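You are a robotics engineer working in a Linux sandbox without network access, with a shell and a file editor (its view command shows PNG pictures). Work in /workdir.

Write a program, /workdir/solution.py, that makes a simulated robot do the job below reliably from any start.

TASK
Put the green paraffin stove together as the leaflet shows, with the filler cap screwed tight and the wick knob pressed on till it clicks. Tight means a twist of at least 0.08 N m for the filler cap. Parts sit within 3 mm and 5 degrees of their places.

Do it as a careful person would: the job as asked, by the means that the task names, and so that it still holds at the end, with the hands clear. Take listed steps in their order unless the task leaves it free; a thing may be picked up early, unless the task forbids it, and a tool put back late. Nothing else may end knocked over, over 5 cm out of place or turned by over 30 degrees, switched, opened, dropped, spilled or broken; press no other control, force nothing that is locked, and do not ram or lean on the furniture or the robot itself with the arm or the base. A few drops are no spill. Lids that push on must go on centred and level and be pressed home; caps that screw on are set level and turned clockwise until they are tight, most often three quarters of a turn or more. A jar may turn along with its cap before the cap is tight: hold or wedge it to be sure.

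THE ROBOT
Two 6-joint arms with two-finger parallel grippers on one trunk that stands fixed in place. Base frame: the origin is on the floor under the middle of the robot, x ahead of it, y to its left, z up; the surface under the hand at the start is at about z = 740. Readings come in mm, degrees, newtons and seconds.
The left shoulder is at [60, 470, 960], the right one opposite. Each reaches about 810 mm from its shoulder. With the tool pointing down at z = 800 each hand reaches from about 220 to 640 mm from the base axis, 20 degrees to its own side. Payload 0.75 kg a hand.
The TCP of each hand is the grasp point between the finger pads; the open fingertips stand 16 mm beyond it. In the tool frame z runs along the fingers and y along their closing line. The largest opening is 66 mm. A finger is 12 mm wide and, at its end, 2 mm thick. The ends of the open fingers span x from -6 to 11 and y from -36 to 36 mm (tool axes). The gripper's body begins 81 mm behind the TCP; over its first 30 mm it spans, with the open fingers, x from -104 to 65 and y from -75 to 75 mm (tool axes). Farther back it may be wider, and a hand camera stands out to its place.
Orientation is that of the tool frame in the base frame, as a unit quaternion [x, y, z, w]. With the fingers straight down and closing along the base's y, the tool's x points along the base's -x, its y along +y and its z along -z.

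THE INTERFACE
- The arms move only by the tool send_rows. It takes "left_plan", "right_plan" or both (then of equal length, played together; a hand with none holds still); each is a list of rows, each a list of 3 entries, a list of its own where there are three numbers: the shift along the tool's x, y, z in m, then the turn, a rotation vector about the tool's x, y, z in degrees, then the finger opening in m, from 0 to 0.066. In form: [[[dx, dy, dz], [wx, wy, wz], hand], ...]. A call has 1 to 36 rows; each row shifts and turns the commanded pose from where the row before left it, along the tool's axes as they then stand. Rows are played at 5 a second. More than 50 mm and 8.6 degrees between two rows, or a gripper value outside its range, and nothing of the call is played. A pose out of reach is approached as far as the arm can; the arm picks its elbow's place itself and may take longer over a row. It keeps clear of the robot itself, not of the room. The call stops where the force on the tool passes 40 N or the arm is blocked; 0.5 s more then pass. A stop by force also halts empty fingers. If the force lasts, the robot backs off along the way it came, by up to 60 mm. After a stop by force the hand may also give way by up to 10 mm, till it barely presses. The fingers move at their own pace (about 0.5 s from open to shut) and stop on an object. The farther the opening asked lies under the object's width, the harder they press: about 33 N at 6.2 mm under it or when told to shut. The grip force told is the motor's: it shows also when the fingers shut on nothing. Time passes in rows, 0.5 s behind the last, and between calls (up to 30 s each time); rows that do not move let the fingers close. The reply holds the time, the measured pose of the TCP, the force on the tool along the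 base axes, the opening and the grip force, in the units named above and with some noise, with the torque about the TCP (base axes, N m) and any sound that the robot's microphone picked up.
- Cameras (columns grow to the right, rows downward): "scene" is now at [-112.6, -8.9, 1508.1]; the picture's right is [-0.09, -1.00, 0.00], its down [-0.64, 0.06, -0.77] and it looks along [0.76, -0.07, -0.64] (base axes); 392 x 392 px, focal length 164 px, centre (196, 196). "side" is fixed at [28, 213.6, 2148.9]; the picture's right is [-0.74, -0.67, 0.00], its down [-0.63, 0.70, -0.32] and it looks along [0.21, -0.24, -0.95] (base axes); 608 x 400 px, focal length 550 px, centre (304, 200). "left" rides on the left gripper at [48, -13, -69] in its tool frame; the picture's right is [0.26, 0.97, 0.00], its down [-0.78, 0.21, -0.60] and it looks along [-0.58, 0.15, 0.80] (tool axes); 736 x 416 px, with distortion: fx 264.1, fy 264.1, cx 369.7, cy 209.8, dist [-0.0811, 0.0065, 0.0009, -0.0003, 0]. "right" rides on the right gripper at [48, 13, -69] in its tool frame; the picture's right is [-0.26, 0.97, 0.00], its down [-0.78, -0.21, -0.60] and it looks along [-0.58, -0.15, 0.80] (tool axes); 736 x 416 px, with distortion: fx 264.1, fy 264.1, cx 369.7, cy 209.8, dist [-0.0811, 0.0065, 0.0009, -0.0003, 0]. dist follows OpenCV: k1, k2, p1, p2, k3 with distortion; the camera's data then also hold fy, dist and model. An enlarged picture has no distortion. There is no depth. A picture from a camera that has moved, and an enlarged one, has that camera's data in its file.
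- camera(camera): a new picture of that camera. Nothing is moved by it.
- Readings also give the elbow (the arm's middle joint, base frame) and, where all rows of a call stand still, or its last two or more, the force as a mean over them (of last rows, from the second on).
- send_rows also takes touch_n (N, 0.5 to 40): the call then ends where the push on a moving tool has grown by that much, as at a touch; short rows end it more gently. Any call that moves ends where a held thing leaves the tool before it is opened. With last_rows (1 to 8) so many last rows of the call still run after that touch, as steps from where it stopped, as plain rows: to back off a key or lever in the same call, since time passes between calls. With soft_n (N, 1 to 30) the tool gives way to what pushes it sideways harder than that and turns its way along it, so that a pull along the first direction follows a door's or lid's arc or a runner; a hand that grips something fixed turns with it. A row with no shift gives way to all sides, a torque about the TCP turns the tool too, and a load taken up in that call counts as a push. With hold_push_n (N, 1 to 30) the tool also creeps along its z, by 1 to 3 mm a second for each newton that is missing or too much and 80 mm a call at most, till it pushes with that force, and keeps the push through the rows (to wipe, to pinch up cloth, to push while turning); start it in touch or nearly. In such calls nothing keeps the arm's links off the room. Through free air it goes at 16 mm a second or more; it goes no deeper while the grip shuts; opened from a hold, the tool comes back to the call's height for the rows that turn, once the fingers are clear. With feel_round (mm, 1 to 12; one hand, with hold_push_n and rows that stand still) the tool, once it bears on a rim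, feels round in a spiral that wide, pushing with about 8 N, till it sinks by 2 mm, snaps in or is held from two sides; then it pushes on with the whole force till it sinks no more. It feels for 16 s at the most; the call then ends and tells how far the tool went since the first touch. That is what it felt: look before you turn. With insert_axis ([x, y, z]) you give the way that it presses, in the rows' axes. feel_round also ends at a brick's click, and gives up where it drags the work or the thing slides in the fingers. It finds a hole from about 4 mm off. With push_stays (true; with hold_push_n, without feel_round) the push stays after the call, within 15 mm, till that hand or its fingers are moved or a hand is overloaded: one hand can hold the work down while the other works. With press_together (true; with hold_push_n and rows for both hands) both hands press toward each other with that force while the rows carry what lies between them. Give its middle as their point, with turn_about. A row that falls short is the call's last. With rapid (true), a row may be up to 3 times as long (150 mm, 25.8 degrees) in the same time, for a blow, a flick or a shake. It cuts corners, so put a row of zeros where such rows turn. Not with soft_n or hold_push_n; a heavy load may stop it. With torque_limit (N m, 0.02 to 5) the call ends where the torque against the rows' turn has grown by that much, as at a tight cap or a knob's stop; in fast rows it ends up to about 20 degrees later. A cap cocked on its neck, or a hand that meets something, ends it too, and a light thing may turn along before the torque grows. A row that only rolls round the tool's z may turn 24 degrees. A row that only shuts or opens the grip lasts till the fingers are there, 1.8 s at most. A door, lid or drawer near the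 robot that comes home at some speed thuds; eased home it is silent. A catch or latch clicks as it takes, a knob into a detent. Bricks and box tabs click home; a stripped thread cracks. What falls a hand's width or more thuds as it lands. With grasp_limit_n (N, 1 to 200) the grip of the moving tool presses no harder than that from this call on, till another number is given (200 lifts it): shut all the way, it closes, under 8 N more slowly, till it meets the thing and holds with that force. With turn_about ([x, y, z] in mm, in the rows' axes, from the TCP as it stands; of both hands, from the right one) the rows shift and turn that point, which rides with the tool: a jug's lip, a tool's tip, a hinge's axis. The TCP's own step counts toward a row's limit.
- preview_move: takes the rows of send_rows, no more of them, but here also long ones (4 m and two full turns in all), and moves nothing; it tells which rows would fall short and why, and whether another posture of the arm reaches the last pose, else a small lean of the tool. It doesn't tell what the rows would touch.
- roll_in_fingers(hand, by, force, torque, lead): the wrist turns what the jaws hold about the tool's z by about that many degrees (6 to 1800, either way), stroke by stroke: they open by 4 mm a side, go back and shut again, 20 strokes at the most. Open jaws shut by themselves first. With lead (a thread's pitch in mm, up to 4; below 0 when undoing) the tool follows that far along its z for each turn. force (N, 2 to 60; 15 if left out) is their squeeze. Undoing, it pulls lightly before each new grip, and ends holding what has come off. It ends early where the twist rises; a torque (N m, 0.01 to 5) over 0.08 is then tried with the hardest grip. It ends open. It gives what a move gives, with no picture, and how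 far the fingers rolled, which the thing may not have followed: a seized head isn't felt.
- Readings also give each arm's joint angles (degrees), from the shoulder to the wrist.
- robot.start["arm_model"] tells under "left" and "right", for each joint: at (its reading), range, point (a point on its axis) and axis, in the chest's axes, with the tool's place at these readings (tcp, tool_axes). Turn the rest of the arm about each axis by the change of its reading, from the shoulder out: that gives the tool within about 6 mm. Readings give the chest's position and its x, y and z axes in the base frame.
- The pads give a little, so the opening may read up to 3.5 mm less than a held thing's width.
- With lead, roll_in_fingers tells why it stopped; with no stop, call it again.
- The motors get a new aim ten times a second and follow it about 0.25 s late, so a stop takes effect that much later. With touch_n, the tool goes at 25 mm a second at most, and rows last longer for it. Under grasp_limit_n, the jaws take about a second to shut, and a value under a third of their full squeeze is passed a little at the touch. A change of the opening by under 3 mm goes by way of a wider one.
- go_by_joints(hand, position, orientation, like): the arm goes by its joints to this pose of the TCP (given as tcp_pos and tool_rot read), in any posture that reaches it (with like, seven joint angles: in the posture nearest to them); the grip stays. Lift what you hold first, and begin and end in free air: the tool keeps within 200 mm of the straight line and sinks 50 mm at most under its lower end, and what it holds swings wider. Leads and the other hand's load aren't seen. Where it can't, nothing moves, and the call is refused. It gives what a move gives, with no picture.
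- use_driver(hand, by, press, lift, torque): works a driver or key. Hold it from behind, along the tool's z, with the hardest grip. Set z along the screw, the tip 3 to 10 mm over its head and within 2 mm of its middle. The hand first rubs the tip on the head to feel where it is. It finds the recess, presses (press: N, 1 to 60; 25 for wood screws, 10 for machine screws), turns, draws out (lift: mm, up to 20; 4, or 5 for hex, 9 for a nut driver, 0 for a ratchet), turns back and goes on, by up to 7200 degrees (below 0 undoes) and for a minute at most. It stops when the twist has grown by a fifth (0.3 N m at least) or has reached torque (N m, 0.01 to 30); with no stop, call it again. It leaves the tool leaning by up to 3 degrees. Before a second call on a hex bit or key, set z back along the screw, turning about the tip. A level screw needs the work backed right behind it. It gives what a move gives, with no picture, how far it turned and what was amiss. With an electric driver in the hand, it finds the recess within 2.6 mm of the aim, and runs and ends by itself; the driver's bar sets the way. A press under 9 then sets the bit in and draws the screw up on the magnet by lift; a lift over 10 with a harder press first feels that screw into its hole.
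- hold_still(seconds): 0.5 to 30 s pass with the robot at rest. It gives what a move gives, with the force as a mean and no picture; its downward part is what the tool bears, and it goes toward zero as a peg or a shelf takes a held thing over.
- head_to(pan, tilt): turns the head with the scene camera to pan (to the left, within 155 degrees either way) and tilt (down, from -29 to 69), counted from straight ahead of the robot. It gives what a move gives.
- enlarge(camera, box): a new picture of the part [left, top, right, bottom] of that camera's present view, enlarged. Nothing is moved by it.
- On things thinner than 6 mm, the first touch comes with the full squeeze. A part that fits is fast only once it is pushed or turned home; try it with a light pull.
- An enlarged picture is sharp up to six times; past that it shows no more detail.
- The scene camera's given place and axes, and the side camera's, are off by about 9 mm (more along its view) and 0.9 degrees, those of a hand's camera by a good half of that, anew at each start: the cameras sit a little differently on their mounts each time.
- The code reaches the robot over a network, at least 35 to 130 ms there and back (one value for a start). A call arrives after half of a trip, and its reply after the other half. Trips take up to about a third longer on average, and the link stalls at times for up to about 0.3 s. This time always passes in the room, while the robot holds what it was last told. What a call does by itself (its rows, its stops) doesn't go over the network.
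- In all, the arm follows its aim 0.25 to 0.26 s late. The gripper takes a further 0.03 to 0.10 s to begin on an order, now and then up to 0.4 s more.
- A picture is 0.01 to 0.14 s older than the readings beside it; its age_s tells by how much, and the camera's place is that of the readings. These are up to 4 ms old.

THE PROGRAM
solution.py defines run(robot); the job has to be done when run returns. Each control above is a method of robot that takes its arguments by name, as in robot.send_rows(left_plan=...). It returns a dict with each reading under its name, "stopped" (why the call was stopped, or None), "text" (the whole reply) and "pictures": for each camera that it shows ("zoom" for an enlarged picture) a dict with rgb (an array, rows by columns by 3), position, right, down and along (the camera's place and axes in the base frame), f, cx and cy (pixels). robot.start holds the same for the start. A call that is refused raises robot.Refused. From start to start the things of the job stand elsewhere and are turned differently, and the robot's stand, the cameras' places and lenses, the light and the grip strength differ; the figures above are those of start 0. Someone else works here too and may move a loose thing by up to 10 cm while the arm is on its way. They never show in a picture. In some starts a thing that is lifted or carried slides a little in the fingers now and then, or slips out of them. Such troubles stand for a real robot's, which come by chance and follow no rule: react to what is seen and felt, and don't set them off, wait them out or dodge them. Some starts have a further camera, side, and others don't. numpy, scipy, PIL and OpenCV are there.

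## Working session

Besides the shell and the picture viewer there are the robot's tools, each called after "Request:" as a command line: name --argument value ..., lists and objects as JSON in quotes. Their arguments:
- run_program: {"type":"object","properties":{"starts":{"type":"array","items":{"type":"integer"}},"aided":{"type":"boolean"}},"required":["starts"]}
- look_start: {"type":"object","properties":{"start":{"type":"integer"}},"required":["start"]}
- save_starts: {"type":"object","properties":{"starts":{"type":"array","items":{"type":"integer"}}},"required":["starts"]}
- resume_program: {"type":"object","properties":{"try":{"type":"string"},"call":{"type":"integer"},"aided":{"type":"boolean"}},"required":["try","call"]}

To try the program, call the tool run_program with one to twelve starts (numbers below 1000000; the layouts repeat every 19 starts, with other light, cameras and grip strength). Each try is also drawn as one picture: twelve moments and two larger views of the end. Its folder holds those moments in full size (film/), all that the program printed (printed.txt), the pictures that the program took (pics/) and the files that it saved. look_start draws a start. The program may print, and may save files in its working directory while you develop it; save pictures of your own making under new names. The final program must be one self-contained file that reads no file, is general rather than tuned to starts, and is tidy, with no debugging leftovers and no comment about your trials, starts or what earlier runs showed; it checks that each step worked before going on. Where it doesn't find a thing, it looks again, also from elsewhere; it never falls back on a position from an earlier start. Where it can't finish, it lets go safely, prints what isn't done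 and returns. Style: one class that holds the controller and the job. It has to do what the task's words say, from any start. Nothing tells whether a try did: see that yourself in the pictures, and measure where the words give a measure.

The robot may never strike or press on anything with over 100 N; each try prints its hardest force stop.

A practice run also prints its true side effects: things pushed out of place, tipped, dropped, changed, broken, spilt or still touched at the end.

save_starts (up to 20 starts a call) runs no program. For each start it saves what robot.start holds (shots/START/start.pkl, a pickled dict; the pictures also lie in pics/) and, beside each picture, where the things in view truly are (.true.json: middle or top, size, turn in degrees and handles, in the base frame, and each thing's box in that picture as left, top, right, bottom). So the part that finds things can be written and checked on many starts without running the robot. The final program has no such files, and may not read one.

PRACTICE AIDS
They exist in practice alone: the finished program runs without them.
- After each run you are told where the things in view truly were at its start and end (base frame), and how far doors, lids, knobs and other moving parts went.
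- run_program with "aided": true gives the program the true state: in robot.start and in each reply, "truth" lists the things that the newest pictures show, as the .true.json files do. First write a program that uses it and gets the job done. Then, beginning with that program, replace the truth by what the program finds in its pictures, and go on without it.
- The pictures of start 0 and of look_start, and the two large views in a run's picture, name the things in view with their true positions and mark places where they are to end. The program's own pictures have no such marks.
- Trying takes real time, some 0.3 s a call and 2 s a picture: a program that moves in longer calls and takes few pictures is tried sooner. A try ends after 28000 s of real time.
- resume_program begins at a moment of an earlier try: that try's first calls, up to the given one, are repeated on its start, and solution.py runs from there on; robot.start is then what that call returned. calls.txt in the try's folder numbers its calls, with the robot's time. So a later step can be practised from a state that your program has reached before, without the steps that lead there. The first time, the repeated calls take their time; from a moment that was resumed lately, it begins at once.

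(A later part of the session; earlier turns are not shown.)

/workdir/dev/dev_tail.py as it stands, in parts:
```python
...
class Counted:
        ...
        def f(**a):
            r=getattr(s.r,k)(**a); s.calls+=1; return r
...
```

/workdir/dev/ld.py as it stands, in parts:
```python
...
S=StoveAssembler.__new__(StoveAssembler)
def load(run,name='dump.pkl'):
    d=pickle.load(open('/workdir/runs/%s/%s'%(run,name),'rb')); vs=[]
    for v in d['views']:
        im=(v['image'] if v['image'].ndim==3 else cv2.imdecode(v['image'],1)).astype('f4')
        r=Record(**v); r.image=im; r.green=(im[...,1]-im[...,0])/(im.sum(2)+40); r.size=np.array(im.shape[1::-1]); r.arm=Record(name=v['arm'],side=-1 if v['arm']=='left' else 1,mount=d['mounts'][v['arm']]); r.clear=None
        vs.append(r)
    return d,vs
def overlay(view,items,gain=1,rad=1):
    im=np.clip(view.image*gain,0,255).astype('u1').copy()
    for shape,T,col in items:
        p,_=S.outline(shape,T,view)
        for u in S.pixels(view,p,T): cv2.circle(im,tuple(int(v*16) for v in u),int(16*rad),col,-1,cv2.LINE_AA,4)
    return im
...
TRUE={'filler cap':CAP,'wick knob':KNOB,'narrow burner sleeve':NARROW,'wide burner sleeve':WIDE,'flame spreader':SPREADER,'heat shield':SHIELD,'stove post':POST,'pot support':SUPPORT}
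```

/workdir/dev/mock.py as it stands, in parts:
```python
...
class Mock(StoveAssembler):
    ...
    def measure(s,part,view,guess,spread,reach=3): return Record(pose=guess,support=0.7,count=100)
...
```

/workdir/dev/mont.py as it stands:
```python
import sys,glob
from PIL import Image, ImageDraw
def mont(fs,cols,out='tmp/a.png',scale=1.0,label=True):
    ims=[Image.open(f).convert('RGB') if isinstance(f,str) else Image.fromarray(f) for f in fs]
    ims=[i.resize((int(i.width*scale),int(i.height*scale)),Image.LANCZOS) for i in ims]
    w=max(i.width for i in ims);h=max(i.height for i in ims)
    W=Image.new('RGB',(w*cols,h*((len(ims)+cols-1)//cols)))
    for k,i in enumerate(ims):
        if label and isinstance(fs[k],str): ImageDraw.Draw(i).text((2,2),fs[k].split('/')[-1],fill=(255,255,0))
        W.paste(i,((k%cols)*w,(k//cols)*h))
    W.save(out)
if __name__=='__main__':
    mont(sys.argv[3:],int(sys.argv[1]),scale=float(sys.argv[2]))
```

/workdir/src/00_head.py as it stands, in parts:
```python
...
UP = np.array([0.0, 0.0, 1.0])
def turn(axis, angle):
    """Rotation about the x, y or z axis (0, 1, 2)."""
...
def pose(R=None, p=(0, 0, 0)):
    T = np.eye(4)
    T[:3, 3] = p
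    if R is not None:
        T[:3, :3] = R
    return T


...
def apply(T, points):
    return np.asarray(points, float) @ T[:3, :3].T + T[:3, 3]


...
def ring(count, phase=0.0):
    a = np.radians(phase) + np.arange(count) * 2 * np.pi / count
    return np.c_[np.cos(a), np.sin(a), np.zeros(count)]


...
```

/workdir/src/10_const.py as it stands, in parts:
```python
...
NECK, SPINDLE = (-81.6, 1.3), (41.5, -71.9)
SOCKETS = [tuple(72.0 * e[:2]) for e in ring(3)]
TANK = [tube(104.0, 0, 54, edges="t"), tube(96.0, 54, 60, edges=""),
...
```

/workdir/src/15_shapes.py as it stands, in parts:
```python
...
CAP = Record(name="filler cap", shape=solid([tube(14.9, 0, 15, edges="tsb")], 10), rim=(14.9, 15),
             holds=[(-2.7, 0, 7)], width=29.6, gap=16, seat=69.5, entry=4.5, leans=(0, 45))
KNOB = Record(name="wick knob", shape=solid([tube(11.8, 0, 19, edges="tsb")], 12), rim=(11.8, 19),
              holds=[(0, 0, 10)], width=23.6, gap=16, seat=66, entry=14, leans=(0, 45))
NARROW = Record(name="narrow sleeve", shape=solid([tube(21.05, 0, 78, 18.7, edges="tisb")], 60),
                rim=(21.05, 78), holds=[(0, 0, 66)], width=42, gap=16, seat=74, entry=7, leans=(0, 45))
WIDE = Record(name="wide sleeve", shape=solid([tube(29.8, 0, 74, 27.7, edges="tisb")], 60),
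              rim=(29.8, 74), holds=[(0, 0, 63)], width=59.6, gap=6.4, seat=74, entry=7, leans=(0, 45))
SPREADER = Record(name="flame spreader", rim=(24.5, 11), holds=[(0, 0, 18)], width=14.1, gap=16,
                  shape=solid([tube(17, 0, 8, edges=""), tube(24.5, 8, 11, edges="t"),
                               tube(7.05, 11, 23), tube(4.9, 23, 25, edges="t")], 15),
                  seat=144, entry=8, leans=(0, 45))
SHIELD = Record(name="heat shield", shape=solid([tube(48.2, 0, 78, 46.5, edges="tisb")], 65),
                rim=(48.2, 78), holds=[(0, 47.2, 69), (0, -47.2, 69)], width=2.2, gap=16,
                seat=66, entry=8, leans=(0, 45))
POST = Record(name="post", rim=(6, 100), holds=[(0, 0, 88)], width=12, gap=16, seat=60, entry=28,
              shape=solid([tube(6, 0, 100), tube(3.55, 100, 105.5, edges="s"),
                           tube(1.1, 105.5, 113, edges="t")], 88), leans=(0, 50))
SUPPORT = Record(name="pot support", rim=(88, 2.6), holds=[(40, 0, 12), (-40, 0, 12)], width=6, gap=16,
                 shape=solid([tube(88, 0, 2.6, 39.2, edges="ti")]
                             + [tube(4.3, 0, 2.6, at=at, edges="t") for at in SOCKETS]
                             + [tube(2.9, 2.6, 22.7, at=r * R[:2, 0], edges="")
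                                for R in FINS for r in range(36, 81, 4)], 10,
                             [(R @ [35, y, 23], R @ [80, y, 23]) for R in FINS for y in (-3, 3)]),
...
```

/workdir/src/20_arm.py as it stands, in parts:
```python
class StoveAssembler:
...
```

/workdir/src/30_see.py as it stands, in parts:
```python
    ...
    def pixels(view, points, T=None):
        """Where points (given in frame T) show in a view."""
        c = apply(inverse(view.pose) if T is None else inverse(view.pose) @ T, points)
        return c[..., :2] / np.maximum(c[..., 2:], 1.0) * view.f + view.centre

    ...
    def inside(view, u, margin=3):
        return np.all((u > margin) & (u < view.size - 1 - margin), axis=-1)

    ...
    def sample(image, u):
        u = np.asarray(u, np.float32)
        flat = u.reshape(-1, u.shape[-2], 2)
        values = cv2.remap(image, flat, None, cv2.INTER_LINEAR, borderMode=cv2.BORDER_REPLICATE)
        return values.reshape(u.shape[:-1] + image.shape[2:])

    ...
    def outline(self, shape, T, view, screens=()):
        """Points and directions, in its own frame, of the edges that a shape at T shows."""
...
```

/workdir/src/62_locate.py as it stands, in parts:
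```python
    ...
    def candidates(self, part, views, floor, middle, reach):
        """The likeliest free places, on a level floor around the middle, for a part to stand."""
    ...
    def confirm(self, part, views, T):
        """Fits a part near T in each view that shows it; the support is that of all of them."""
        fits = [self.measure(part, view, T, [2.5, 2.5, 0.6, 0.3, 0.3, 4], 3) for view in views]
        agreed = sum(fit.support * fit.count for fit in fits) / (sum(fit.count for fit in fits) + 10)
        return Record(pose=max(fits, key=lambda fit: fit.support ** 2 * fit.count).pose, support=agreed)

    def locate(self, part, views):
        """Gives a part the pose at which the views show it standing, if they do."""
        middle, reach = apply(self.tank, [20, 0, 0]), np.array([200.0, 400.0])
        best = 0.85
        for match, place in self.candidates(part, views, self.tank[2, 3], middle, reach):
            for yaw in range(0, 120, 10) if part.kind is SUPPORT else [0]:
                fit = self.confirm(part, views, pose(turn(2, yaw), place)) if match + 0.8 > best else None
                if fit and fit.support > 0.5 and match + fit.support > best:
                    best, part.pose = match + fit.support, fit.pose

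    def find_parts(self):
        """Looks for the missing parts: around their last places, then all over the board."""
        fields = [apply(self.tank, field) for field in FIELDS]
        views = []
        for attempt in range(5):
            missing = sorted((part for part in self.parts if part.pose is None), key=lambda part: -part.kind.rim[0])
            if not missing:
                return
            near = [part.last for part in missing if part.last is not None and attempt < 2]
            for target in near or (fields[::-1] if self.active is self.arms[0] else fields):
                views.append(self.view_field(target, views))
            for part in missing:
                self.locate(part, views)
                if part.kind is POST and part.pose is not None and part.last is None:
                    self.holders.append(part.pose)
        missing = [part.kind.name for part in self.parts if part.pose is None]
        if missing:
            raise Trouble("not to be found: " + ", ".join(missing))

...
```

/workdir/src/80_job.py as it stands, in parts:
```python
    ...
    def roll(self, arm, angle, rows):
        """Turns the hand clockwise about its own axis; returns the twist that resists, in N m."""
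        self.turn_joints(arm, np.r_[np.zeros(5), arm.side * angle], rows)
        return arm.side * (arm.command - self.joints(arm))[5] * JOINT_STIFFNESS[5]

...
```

View /workdir/tmp/a.png

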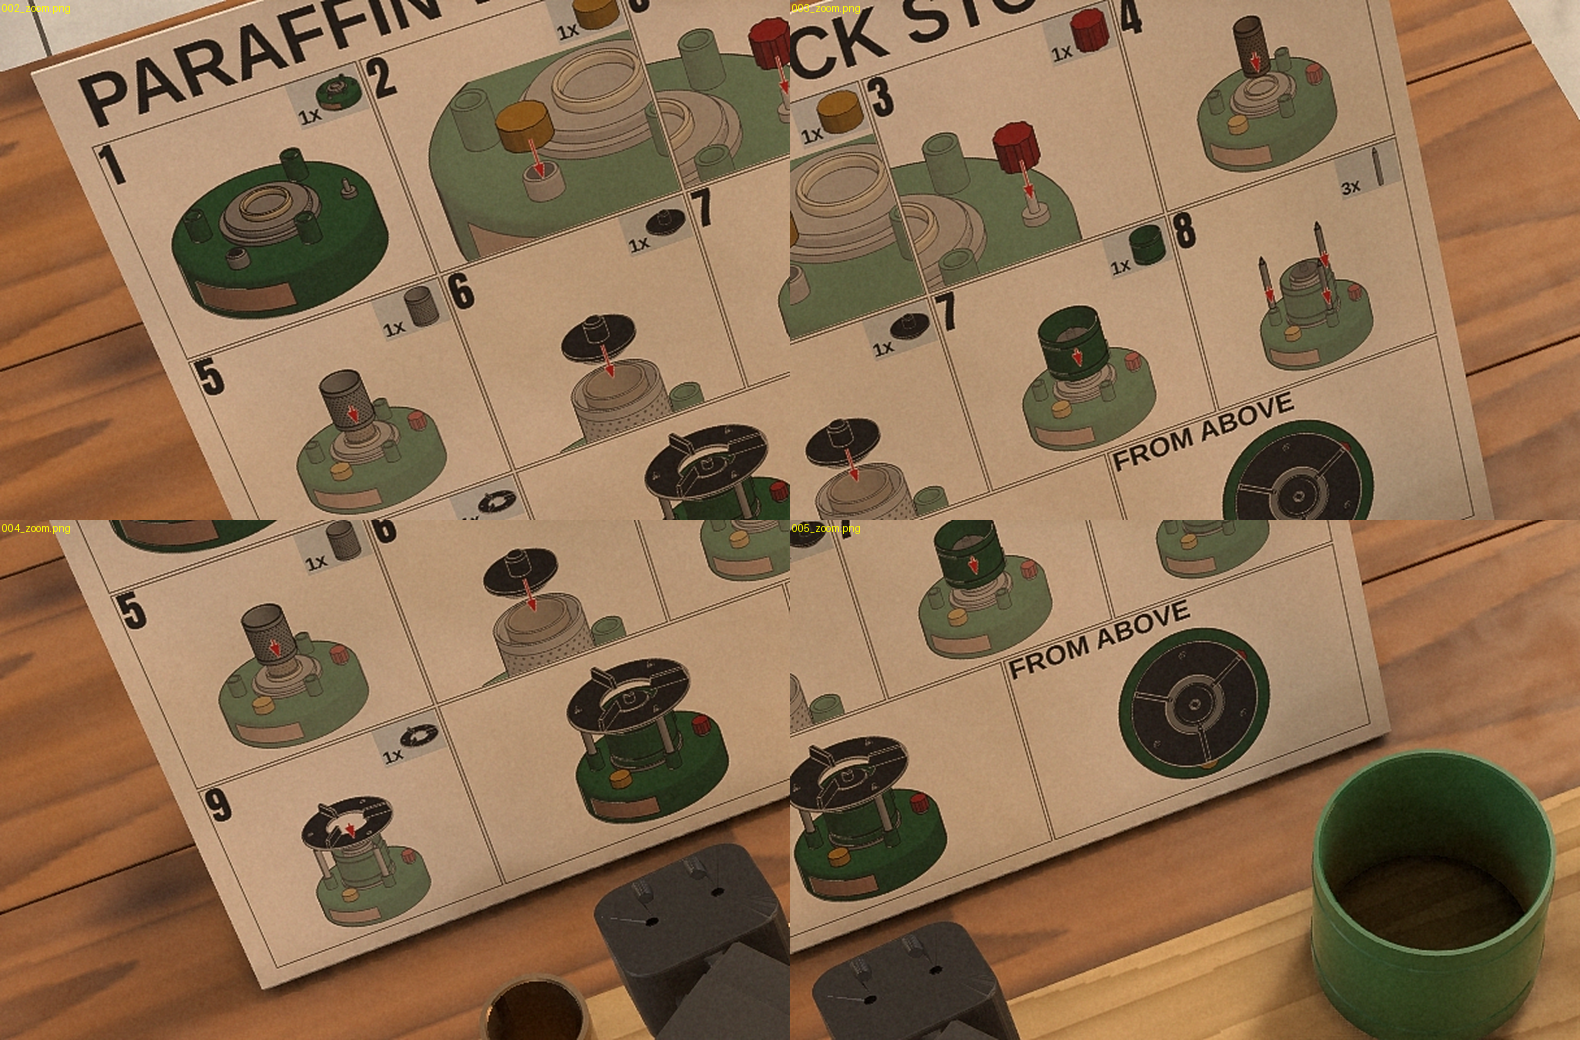

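```bash
cd /workdir; cat > tmp/v3.py <<'E'
exec(open('dev/ld.py').read())
ims=[]
for run in sys.argv[1:]:
    d,vs=load(run)
    sv=[v for v in vs if v.tag][:9]
    S.tank=d['tank']; S.arms=[]; S.holders=[]; S.parts=[Record(kind=SUPPORT,pose=None)]; part=S.parts[0]
    tk=next(t for t in d['truth'] if t['name']=='stove tank'); off=S.tank[:3,3]-[*tk['centre'][:2],752]
    t=next(t for t in d['truth'] if t['name']=='pot support')
    c=S.candidates(part,sv,S.tank[2,3],apply(S.tank,[20,0,0]),np.array([200.,400]))
    print(run,off,t,[(round(m,2),p.round()) for m,p in c[:2]])
    for yaw in range(0,120,10):
        print(yaw,['%.2f/%d'%(f.support,f.count) for f in [S.measure(part,v,pose(turn(2,yaw),c[0][1]),[2.5,2.5,.6,.3,.3,4],3) for v in sv] if f.count])
    T=pose(turn(2,t['yaw']+90),np.r_[t['centre'][:2],752]+off)
    ims+=[overlay(v,[(SUPPORT.shape,T,(255,0,255))]) for v in sv if len(S.outline(SUPPORT.shape,T,v)[0])>30]
mont(ims,2)
E
python3 tmp/v3.py 016_start9 016_start7 | sed 's/np.float64//g'
```

```text
016_start9 [ 2.9   7.21 -0.94] {'name': 'pot support', 'centre': [562.0, 568.0, 763.0], 'size': [176.0, 173.0, 23.0], 'yaw': 26.0, 'tilt': 0, 'foot_top_z': [752.0, 775.0]} [((0.72), array([562., 575., 751.])), ((0.28), array([223., -58., 751.]))]
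0 ['0.38/87', '0.36/339', '0.45/323', '0.43/344']
10 ['0.38/81', '0.32/337', '0.36/329', '0.38/345']
20 ['0.41/73', '0.32/339', '0.33/331', '0.34/344']
30 ['0.49/59', '0.32/339', '0.31/331', '0.34/344']
40 ['0.49/67', '0.31/339', '0.32/328', '0.34/344']
50 ['0.43/75', '0.32/338', '0.36/322', '0.35/344']
60 ['0.28/83', '0.34/340', '0.34/317', '0.36/343']
70 ['0.36/89', '0.31/341', '0.35/315', '0.34/344']
80 ['0.30/92', '0.30/340', '0.34/311', '0.32/344']
90 ['0.37/77', '0.31/340', '0.35/310', '0.34/344']
100 ['0.29/93', '0.32/340', '0.36/313', '0.33/344']
110 ['0.35/91', '0.38/338', '0.42/314', '0.43/344']
016_start7 [-2.91  2.41  0.58] {'name': 'pot support', 'centre': [562.0, 469.0, 763.0], 'size': [176.0, 173.0, 23.0], 'yaw': 165.0, 'tilt': 0, 'foot_top_z': [752.0, 775.0]} [((0.71), array([557., 472., 753.])), ((0.26), array([ 265., -132.,  753.]))]
0 ['0.32/53', '0.17/224', '0.40/162', '0.36/338', '0.30/326']
10 ['0.20/52', '0.05/24', '0.38/223', '0.43/162', '0.45/340', '0.37/325']
20 ['0.36/52', '0.39/214', '0.41/163', '0.45/340', '0.39/324']
30 ['0.29/51', '0.30/216', '0.19/166', '0.36/340', '0.31/327']
40 ['0.33/56', '0.29/214', '0.20/148', '0.35/338', '0.29/330']
50 ['0.28/50', '0.19/211', '0.21/151', '0.34/334', '0.29/329']
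60 ['0.38/40', '0.20/220', '0.31/173', '0.34/331', '0.29/330']
70 ['0.42/36', '0.20/226', '0.21/176', '0.37/329', '0.31/325']
80 ['0.64/25', '0.19/238', '0.34/176', '0.39/330', '0.31/326']
90 ['0.67/24', '0.20/238', '0.44/141', '0.35/334', '0.28/330']
100 ['0.55/29', '0.17/230', '0.42/134', '0.34/339', '0.28/330']
110 ['0.32/54', '0.16/226', '0.46/134', '0.34/338', '0.29/329']
```

View /workdir/tmp/a.png

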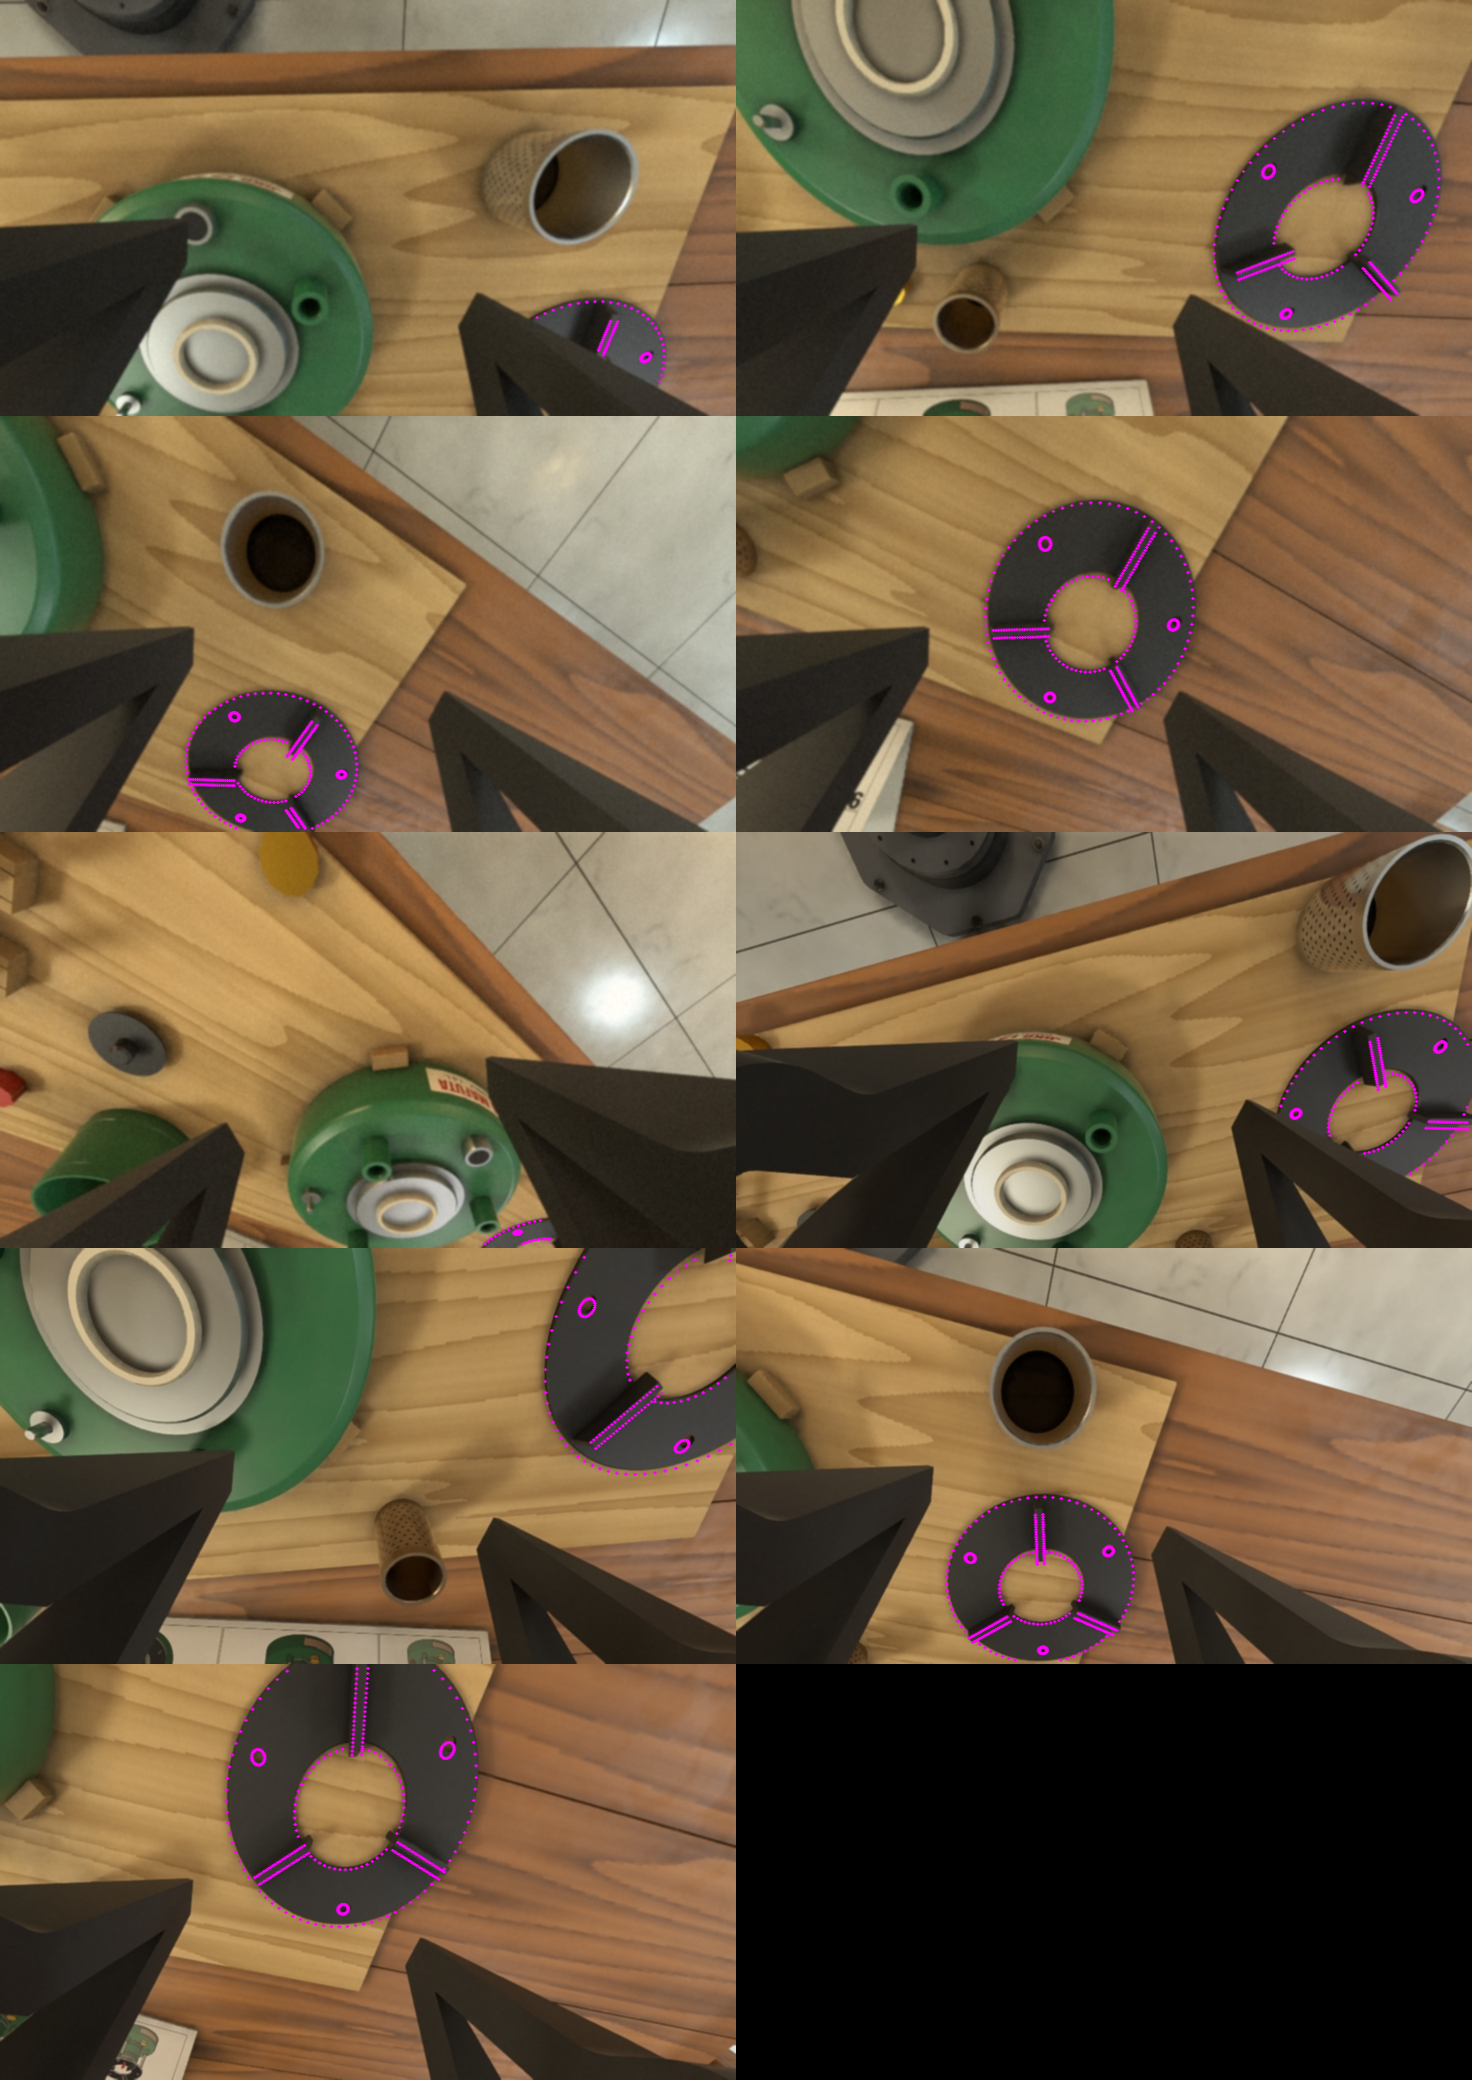

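```bash
cd /workdir; python3 - <<'E'
p='src/62_locate.py'
s=open(p).read()
a=s.index("    def locate("); b=s.index("    def find_parts(")
s=s[:a]+'''    def turn_of_holes(self, views, place):
        """The turn of the pot support at which its three holes show the wood beneath."""
        total = np.zeros(360)
        for view in views:
            u = self.pixels(view, place + SOCKET_CIRCLE * ring(360) + UP)
            warmth = self.sample(view.image, u[None])[0] @ [1, 0, -1]
            spot = warmth - np.maximum(np.roll(warmth, 7), np.roll(warmth, -7))
            total += np.maximum(spot, 0) * self.inside(view, u)
        return (total + np.roll(total, 1) + np.roll(total, -1)).reshape(3, 120).sum(0).argmax()

    def locate(self, part, views):
        """Gives a part the pose at which the views show it standing, if they do."""
        middle, reach = apply(self.tank, [20, 0, 0]), np.array([200.0, 400.0])
        best = 0.87
        for match, place in self.candidates(part, views, self.tank[2, 3], middle, reach):
            if match + 0.8 > best:
                yaw = self.turn_of_holes(views, place) if part.kind is SUPPORT else 0
                fit = self.confirm(part, views, pose(turn(2, yaw), place))
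                if fit.support > 0.44 and match + fit.support > best:
                    best, part.pose = match + fit.support, fit.pose

'''+s[b:]
open(p,'w').write(s)
p='src/10_const.py'
s=open(p).read().replace("SOCKETS = [tuple(72.0 * e[:2]) for e in ring(3)]","SOCKET_CIRCLE = 72.0\nSOCKETS = [tuple(SOCKET_CIRCLE * e[:2]) for e in ring(3)]")
open(p,'w').write(s)
E
cat > dev/chk_find.py <<'E'
exec(open('dev/ld.py').read())
import time
def cand(self,*a):
    r=StoveAssembler.candidates(self,*a); self.c=r; self.f=[]; return r
def conf(self,*a):
    r=StoveAssembler.confirm(self,*a); self.f.append(r); return r
S.__class__=type('X',(StoveAssembler,),dict(candidates=cand,confirm=conf))
for run in sys.argv[1:]:
    d,vs=load(run); t0=time.time()
    sv=[v for v in vs if v.tag][:9]
    S.tank=d['tank']; S.arms=[]; S.holders=[]; S.parts=[Record(kind=k,pose=None) for k in (SUPPORT,SHIELD,WIDE,SPREADER,NARROW,CAP,KNOB,POST,POST,POST)]
    tk=next(t for t in d['truth'] if t['name']=='stove tank'); off=S.tank[:3,3]-[*tk['centre'][:2],752]; o=[]
    for part in S.parts:
        k=part.kind; S.locate(part,sv)
        tr=[np.array(t['centre'][:2])+off[:2] for t in d['truth'] if TRUE.get(t['name']) is k] or [np.zeros(2)]
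        r=[(m,f.support,min(np.linalg.norm(f.pose[:2,3]-x) for x in tr)) for (m,_),f in zip(S.c,S.f)]
        good=[x for x in r if x[2]<8]; bad=[x for x in r if x[2]>=8]
        o.append('%s %s|%s%s'%(k.name[:6],'%.2f+%.2f'%max(good,key=lambda x:x[0]+x[1])[:2] if good else '-','%.2f+%.2f'%max(bad,key=lambda x:x[0]+x[1])[:2] if bad else '-','' if part.pose is not None else ' MISSED'))
    print(run,'%.0fs'%(time.time()-t0),'; '.join(o),flush=True)
E
python3 dev/chk_find.py 016_start9 016_start7 > tmp/m1.txt & python3 dev/chk_find.py 016_start0 016_start12 010_start3; wait; cat tmp/m1.txt
```

```text
016_start0 11s pot su 0.73+0.74|-; heat s 0.69+0.73|-; wide s 0.60+0.78|-; flame  0.67+0.64|-; narrow 0.61+0.69|-; filler 0.69+0.87|-; wick k 0.47+0.56|0.34+0.37; post 0.51+0.68|-; post 0.52+0.68|-; post 0.43+0.64|0.38+0.18
016_start12 8s pot su 0.68+0.71|-; heat s 0.70+0.73|-; wide s 0.64+0.83|-; flame  0.53+0.65|-; narrow 0.59+0.76|-; filler 0.73+0.87|-; wick k 0.67+0.75|-; post 0.52+0.74|-; post 0.50+0.69|-; post 0.41+0.75|0.38+0.11
010_start3 8s pot su 0.72+0.66|-; heat s 0.61+0.75|-; wide s 0.68+0.67|-; flame  0.79+0.76|-; narrow 0.38+0.65|0.36+0.17; filler 0.73+0.86|-; wick k 0.65+0.80|-; post 0.55+0.70|-; post 0.45+0.67|0.33+0.42; post -|0.33+0.42 MISSED
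016_start9 12s pot su 0.72+0.69|-; heat s 0.50+0.65|0.40+0.10; wide s 0.69+0.69|-; flame  0.67+0.73|-; narrow 0.48+0.61|0.59+0.26; filler 0.54+0.78|-; wick k 0.65+0.78|-; post 0.56+0.64|-; post 0.47+0.59|0.34+0.20; post 0.37+0.58|0.34+0.20
016_start7 11s pot su 0.71+0.72|-; heat s 0.37+0.66|0.31+0.21; wide s 0.66+0.81|-; flame  0.78+0.60|-; narrow 0.37+0.70|0.59+0.24; filler 0.68+0.84|-; wick k 0.57+0.85|-; post 0.55+0.69|-; post 0.46+0.60|0.37+0.22; post 0.49+0.56|0.37+0.22
```

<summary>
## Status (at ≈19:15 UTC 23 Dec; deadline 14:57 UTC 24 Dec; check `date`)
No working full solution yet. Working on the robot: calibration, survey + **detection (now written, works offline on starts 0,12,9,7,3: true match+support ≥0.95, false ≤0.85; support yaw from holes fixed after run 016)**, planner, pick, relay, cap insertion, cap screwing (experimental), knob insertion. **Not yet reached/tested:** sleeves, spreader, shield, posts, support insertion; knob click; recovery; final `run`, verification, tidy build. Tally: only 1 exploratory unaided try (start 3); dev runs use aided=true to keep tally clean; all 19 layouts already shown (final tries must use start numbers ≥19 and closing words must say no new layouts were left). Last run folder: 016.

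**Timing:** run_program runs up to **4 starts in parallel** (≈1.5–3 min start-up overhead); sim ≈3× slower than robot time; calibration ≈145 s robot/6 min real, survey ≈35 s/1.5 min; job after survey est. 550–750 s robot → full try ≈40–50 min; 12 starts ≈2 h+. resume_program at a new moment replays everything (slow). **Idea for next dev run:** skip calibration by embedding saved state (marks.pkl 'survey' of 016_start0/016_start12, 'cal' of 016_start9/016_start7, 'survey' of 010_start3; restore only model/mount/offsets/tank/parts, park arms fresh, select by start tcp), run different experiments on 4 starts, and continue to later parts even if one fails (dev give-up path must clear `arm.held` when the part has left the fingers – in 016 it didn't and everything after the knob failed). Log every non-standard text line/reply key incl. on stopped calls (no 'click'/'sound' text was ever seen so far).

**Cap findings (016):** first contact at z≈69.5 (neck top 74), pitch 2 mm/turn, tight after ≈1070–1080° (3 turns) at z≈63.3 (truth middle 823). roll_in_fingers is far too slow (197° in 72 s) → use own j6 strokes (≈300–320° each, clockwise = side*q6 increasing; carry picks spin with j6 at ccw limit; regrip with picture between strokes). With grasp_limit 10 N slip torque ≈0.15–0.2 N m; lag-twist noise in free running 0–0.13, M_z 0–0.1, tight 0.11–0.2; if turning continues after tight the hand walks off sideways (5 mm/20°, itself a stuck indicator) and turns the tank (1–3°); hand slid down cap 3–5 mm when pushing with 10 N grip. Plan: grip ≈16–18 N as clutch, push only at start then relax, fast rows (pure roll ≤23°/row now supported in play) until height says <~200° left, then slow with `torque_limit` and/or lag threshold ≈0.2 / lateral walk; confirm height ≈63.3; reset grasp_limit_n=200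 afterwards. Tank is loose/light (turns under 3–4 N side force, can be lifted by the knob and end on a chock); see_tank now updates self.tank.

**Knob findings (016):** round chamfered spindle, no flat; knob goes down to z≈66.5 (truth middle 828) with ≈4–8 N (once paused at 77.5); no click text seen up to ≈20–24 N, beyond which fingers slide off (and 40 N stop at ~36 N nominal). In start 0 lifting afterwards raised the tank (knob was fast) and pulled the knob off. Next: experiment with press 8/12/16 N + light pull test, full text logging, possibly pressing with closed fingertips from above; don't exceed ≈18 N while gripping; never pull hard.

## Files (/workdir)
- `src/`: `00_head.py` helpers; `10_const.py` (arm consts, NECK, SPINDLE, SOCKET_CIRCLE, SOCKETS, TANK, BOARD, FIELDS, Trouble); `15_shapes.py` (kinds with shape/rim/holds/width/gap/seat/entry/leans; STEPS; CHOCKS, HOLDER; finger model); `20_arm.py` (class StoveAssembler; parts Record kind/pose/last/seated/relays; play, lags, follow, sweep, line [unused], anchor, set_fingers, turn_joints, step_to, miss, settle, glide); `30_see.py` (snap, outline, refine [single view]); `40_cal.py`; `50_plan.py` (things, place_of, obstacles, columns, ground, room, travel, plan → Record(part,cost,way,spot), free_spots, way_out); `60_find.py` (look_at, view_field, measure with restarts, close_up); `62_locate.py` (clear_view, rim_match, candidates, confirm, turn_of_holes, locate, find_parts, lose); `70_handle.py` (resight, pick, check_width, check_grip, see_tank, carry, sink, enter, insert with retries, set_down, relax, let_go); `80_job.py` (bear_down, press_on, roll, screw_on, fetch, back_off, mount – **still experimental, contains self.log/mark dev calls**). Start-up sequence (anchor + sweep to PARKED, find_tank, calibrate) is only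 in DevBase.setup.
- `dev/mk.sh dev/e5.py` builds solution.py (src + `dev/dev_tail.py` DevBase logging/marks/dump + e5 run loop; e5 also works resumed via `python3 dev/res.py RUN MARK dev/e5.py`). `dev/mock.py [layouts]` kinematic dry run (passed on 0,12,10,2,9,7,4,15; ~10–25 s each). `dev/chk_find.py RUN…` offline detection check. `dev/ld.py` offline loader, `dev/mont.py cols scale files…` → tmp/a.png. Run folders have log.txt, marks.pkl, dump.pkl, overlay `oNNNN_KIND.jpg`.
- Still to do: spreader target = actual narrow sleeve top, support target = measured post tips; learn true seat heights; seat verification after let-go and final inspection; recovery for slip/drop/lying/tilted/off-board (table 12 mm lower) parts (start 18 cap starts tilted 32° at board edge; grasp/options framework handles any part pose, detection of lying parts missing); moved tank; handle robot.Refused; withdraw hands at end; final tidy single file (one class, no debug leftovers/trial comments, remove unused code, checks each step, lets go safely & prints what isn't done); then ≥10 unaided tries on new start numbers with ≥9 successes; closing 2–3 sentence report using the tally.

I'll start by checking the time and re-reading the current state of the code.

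```bash
cd /workdir; ls; wc -l src/* dev/*; ls runs 2>/dev/null | tail -30
```

```text
dev
pics
runs
shots
solution.py
src
start0
tmp
    92 src/00_head.py
    29 src/10_const.py
    76 src/15_shapes.py
   211 src/20_arm.py
   167 src/30_see.py
   134 src/40_cal.py
   202 src/50_plan.py
    51 src/60_find.py
    98 src/62_locate.py
   158 src/70_handle.py
    93 src/80_job.py
    60 dev/base.py
   102 dev/cal1.py
   125 dev/cal2.py
    19 dev/chk_find.py
    98 dev/dev_tail.py
    29 dev/e1.py
    22 dev/e2.py
    25 dev/e3.py
    21 dev/e4.py
    15 dev/e5.py
    15 dev/f1.py
    31 dev/f2.py
    26 dev/fitlib.py
    24 dev/fr1.py
    22 dev/kin.py
    23 dev/ld.py
    25 dev/m1.py
    16 dev/m2.py
    10 dev/m3.py
     2 dev/mk.sh
    53 dev/mock.py
    13 dev/mont.py
    15 dev/mv.py
    14 dev/plot.py
     6 dev/res.py
     8 dev/t1.py
    30 dev/tank1.py
    44 dev/tank2.py
    46 dev/tank3.py
    62 dev/tankfit.py
  2312 total
002_start3
003_start3
004_start3
005_start0
005_start1
005_start12
006_start3
007_start3
008_start3
009_start0
009_start3
009_start9
010_start3
011_start3
012_start3
013_start3
014_start3
015_start0
015_start1
015_start2
015_start4
015_start5
015_start6
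016_start0
016_start12
016_start7
016_start9
```

```bash
cd /workdir; cat src/00_head.py src/10_const.py src/15_shapes.py
```

```text
"""Assembles the paraffin wick stove in the order of its leaflet.

Lengths are in mm and angles in degrees; poses are 4 x 4 matrices in the base frame.
The arms first calibrate themselves on the tank.  Each part is then found with a hand
camera, measured again in the fingers, lowered onto its seat and looked at once more.
"""
from types import SimpleNamespace as Record

import cv2
import numpy as np

UP = np.array([0.0, 0.0, 1.0])


def turn(axis, angle):
    """Rotation about the x, y or z axis (0, 1, 2)."""
    c, s = np.cos(np.radians(angle)), np.sin(np.radians(angle))
    i, j = (axis + 1) % 3, (axis + 2) % 3
    R = np.eye(3)
    R[i, i], R[j, j], R[j, i], R[i, j] = c, c, s, -s
    return R


def from_rotvec(w):
    return cv2.Rodrigues(np.radians(np.array(w, float)))[0]


def to_rotvec(R):
    w = np.array([R[2, 1] - R[1, 2], R[0, 2] - R[2, 0], R[1, 0] - R[0, 1]]) / 2
    sine = np.linalg.norm(w)
    return np.degrees(w * np.arctan2(sine, (np.trace(R) - 1) / 2) / max(sine, 1e-12))


def from_quaternion(q):
    v, w = np.array(q[:3], float), q[3]
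    return from_rotvec(unit(v) * 2 * np.degrees(np.arctan2(np.linalg.norm(v), w)))


def unit(v):
    return v / np.maximum(np.linalg.norm(v, axis=-1, keepdims=True), 1e-12)


def angle_between(a, b):
    return np.degrees(np.arctan2(np.linalg.norm(np.cross(a, b)), np.dot(a, b)))


def swing(a, b):
    """The smallest rotation that takes direction a to direction b."""
    return from_rotvec(unit(np.cross(a, b)) * angle_between(a, b))


def pose(R=None, p=(0, 0, 0)):
    T = np.eye(4)
    T[:3, 3] = p
    if R is not None:
        T[:3, :3] = R
    return T


def inverse(T):
    return pose(T[:3, :3].T, -T[:3, :3].T @ T[:3, 3])


def apply(T, points):
    return np.asarray(points, float) @ T[:3, :3].T + T[:3, 3]


def nudge(d):
    """Pose from a shift and a rotation vector."""
    return pose(from_rotvec(d[3:]), d[:3])


def difference(A, B):
    """The nudge that takes A to B, in A's axes."""
    D = inverse(A) @ B
    return np.r_[D[:3, 3], to_rotvec(D[:3, :3])]


def lifted(T, height):
    return pose(p=UP * height) @ T


def ring(count, phase=0.0):
    a = np.radians(phase) + np.arange(count) * 2 * np.pi / count
    return np.c_[np.cos(a), np.sin(a), np.zeros(count)]


def tube(radius, low, high, bore=0.0, at=(0.0, 0.0), edges="ts"):
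    """An upright cylinder; edges names those to look for: top, inner top, bottom, sides."""
    return Record(radius=radius, low=low, high=high, bore=bore, at=np.r_[at, 0.0], edges=edges)


# The arm: link lengths, usable joint ranges, and the joints' stiffness in N m per degree.
SHOULDER, UPPER_ARM, FOREARM, WRIST = (60.0, 470.0, 960.0), (59.55, 0.0, 300.0), 300.0, 200.0
TOOL_AXES = np.array([[0.0, 0, 1], [0, 1, 0], [-1, 0, 0]])
TOOL_DOWN = np.diag([-1.0, 1, -1])
JOINT_LOW = np.array([-60.0, -70, 24, -110, 16, -168])
JOINT_HIGH = np.array([110.0, 66, 150, 110, 112, 168])
JOINT_STIFFNESS = np.radians([43.0, 265, 227, 10, 37, 10.4])
PARKED = np.array([5.0, -25, 105, 0, 95, 5])
FULL_OPENING, NARROW_GAP = 66.0, 7.0
TRAVEL_ROOM, RELAY_COST = 26.0, 18.0

# The tank, from the middle of its foot; x points from the filler neck to the far socket.
NECK, SPINDLE = (-81.6, 1.3), (41.5, -71.9)
SOCKET_CIRCLE = 72.0
SOCKETS = [tuple(SOCKET_CIRCLE * e[:2]) for e in ring(3)]
TANK = [tube(104.0, 0, 54, edges="t"), tube(96.0, 54, 60, edges=""),
        tube(52.0, 60, 66, edges="t"), tube(45.0, 66, 74, edges="t"),
        tube(25.5, 74, 81, 22.5, edges="ti"),
        tube(11.5, 60, 74, 9.1, NECK, "ti"),
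        tube(8.1, 60, 66, 0, SPINDLE, "t"), tube(3.0, 66, 80, 0, SPINDLE, "")]
TANK += [tube(10.5, 60, 88, 7.3, at, "ti") for at in SOCKETS]
BOARD, BOARD_THICKNESS = ((-150.0, 190.0), (-360.0, 360.0)), 12.0
FIELDS = [(-40, -315, 80)] + [(x, y, 25) for y in (-285, -95, 95, 285) for x in (-65, 105)]


class Trouble(Exception):
    """A step that can't be done or didn't work."""




def solid(tubes, pivot, lines=()):
    return Record(tubes=tubes, pivot=UP * pivot, lines=[np.array(line, float) for line in lines])


TANK_SHAPE = solid(TANK, 70)
FINS = [turn(2, angle) for angle in (60, 180, 300)]

# The kinds of parts, from the middle of their undersides.  rim: radius and height of the circle
# to find them by.  holds: where the fingertips go.  width: what lies between the fingers.
# seat: height in the tank's frame.  entry: height over the seat where the part meets its guide.
CAP = Record(name="filler cap", shape=solid([tube(14.9, 0, 15, edges="tsb")], 10), rim=(14.9, 15),
             holds=[(-2.7, 0, 7)], width=29.6, gap=16, seat=69.5, entry=4.5, leans=(0, 45))
KNOB = Record(name="wick knob", shape=solid([tube(11.8, 0, 19, edges="tsb")], 12), rim=(11.8, 19),
              holds=[(0, 0, 10)], width=23.6, gap=16, seat=66, entry=14, leans=(0, 45))
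NARROW = Record(name="narrow sleeve", shape=solid([tube(21.05, 0, 78, 18.7, edges="tisb")], 60),
                rim=(21.05, 78), holds=[(0, 0, 66)], width=42, gap=16, seat=74, entry=7, leans=(0, 45))
WIDE = Record(name="wide sleeve", shape=solid([tube(29.8, 0, 74, 27.7, edges="tisb")], 60),
              rim=(29.8, 74), holds=[(0, 0, 63)], width=59.6, gap=6.4, seat=74, entry=7, leans=(0, 45))
SPREADER = Record(name="flame spreader", rim=(24.5, 11), holds=[(0, 0, 18)], width=14.1, gap=16,
                  shape=solid([tube(17, 0, 8, edges=""), tube(24.5, 8, 11, edges="t"),
                               tube(7.05, 11, 23), tube(4.9, 23, 25, edges="t")], 15),
                  seat=144, entry=8, leans=(0, 45))
SHIELD = Record(name="heat shield", shape=solid([tube(48.2, 0, 78, 46.5, edges="tisb")], 65),
                rim=(48.2, 78), holds=[(0, 47.2, 69), (0, -47.2, 69)], width=2.2, gap=16,
                seat=66, entry=8, leans=(0, 45))
POST = Record(name="post", rim=(6, 100), holds=[(0, 0, 88)], width=12, gap=16, seat=60, entry=28,
              shape=solid([tube(6, 0, 100), tube(3.55, 100, 105.5, edges="s"),
                           tube(1.1, 105.5, 113, edges="t")], 88), leans=(0, 50))
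SUPPORT = Record(name="pot support", rim=(88, 2.6), holds=[(40, 0, 12), (-40, 0, 12)], width=6, gap=16,
                 shape=solid([tube(88, 0, 2.6, 39.2, edges="ti")]
                             + [tube(4.3, 0, 2.6, at=at, edges="t") for at in SOCKETS]
                             + [tube(2.9, 2.6, 22.7, at=r * R[:2, 0], edges="")
                                for R in FINS for r in range(36, 81, 4)], 10,
                             [(R @ [35, y, 23], R @ [80, y, 23]) for R in FINS for y in (-3, 3)]),
                 seat=160, entry=13, leans=(0, 45))
STEPS = [(CAP, NECK), (KNOB, SPINDLE)] + [(kind, (0, 0)) for kind in (NARROW, WIDE, SPREADER, SHIELD)]
STEPS += [(POST, at) for at in SOCKETS] + [(SUPPORT, (0, 0))]
CHOCKS, HOLDER = solid([tube(120, 0, 20)], 0), solid([tube(19, 0, 22)], 0)

# The hand, in the tool's axes.  A finger is a wedge, given as half spaces (normal, offset)
# from its inner face; PAD is the point of the fingertips that bears on a part.
FINGERTIP, PAD = 16.7, np.array([3.0, 0.0, 14.5])
FINGER_FACES = np.array([[0, 0, 1, 17.2], [0, -1, -0.1, -1.3], [0, 1, 0.43, 9.9], [0, 1, 0, 25.0],
                         [1, 0, 0.2, 12.3], [-1, 0, 0.36, 8.1], [0, 0, -1, 72.0]])


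def finger_point(across, outward, back, side=1, opening=0.0):
    """A point on a finger, this far back from its tip; across and outward run from 0 to 1."""
    x = (1 - across) * (-1.5 - 0.36 * back) + across * (8.37 + 0.2 * back)
    y = (1 - outward) * 0.1 * back + outward * min(2.13 + 0.43 * back, 24)
    return np.array([x, side * (opening / 2 + y), FINGERTIP - back])


def finger_shape(opening):
    """The edges of the fingers that their own camera sees."""
    ends = [((0.15, 0, 0), (0.85, 0, 0)), ((0, 0, 1), (0, 0, 26)), ((1, 1, 1), (1, 1, 26))]
    return solid([], FINGERTIP, [[finger_point(*end, side, opening) for end in line]
                                 for line in ends for side in (-1, 1)])


def block(x, y, z, step=1000.0):
    """Points on the faces of a box."""
    axes = [np.linspace(a, b, int((b - a) / step) + 2) for a, b in (x, y, z)]
    grid = np.stack(np.meshgrid(*axes), -1).reshape(-1, 3)
    return grid[np.any((grid == grid.min(0)) | (grid == grid.max(0)), axis=1)]


FINGER_POINTS = np.array([finger_point(across, outward, back, side) for side in (-1, 1)
                          for back in (0, 5, 10, 16, 23, 31, 40, 50, 62, 75)
                          for across in np.linspace(0, 1, 3 + back // 22) for outward in (0, 1)])
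BODY_POINTS = np.concatenate([block((-22, 22), (-76, 76), (-102, -70), 17),
                              block((22, 63), (-26, 26), (-96, -68), 15),
                              block((-112, -40), (-26, 26), (-135, -90), 19),
                              block((-38, 34), (-32, 32), (-225, -102), 28)])
```

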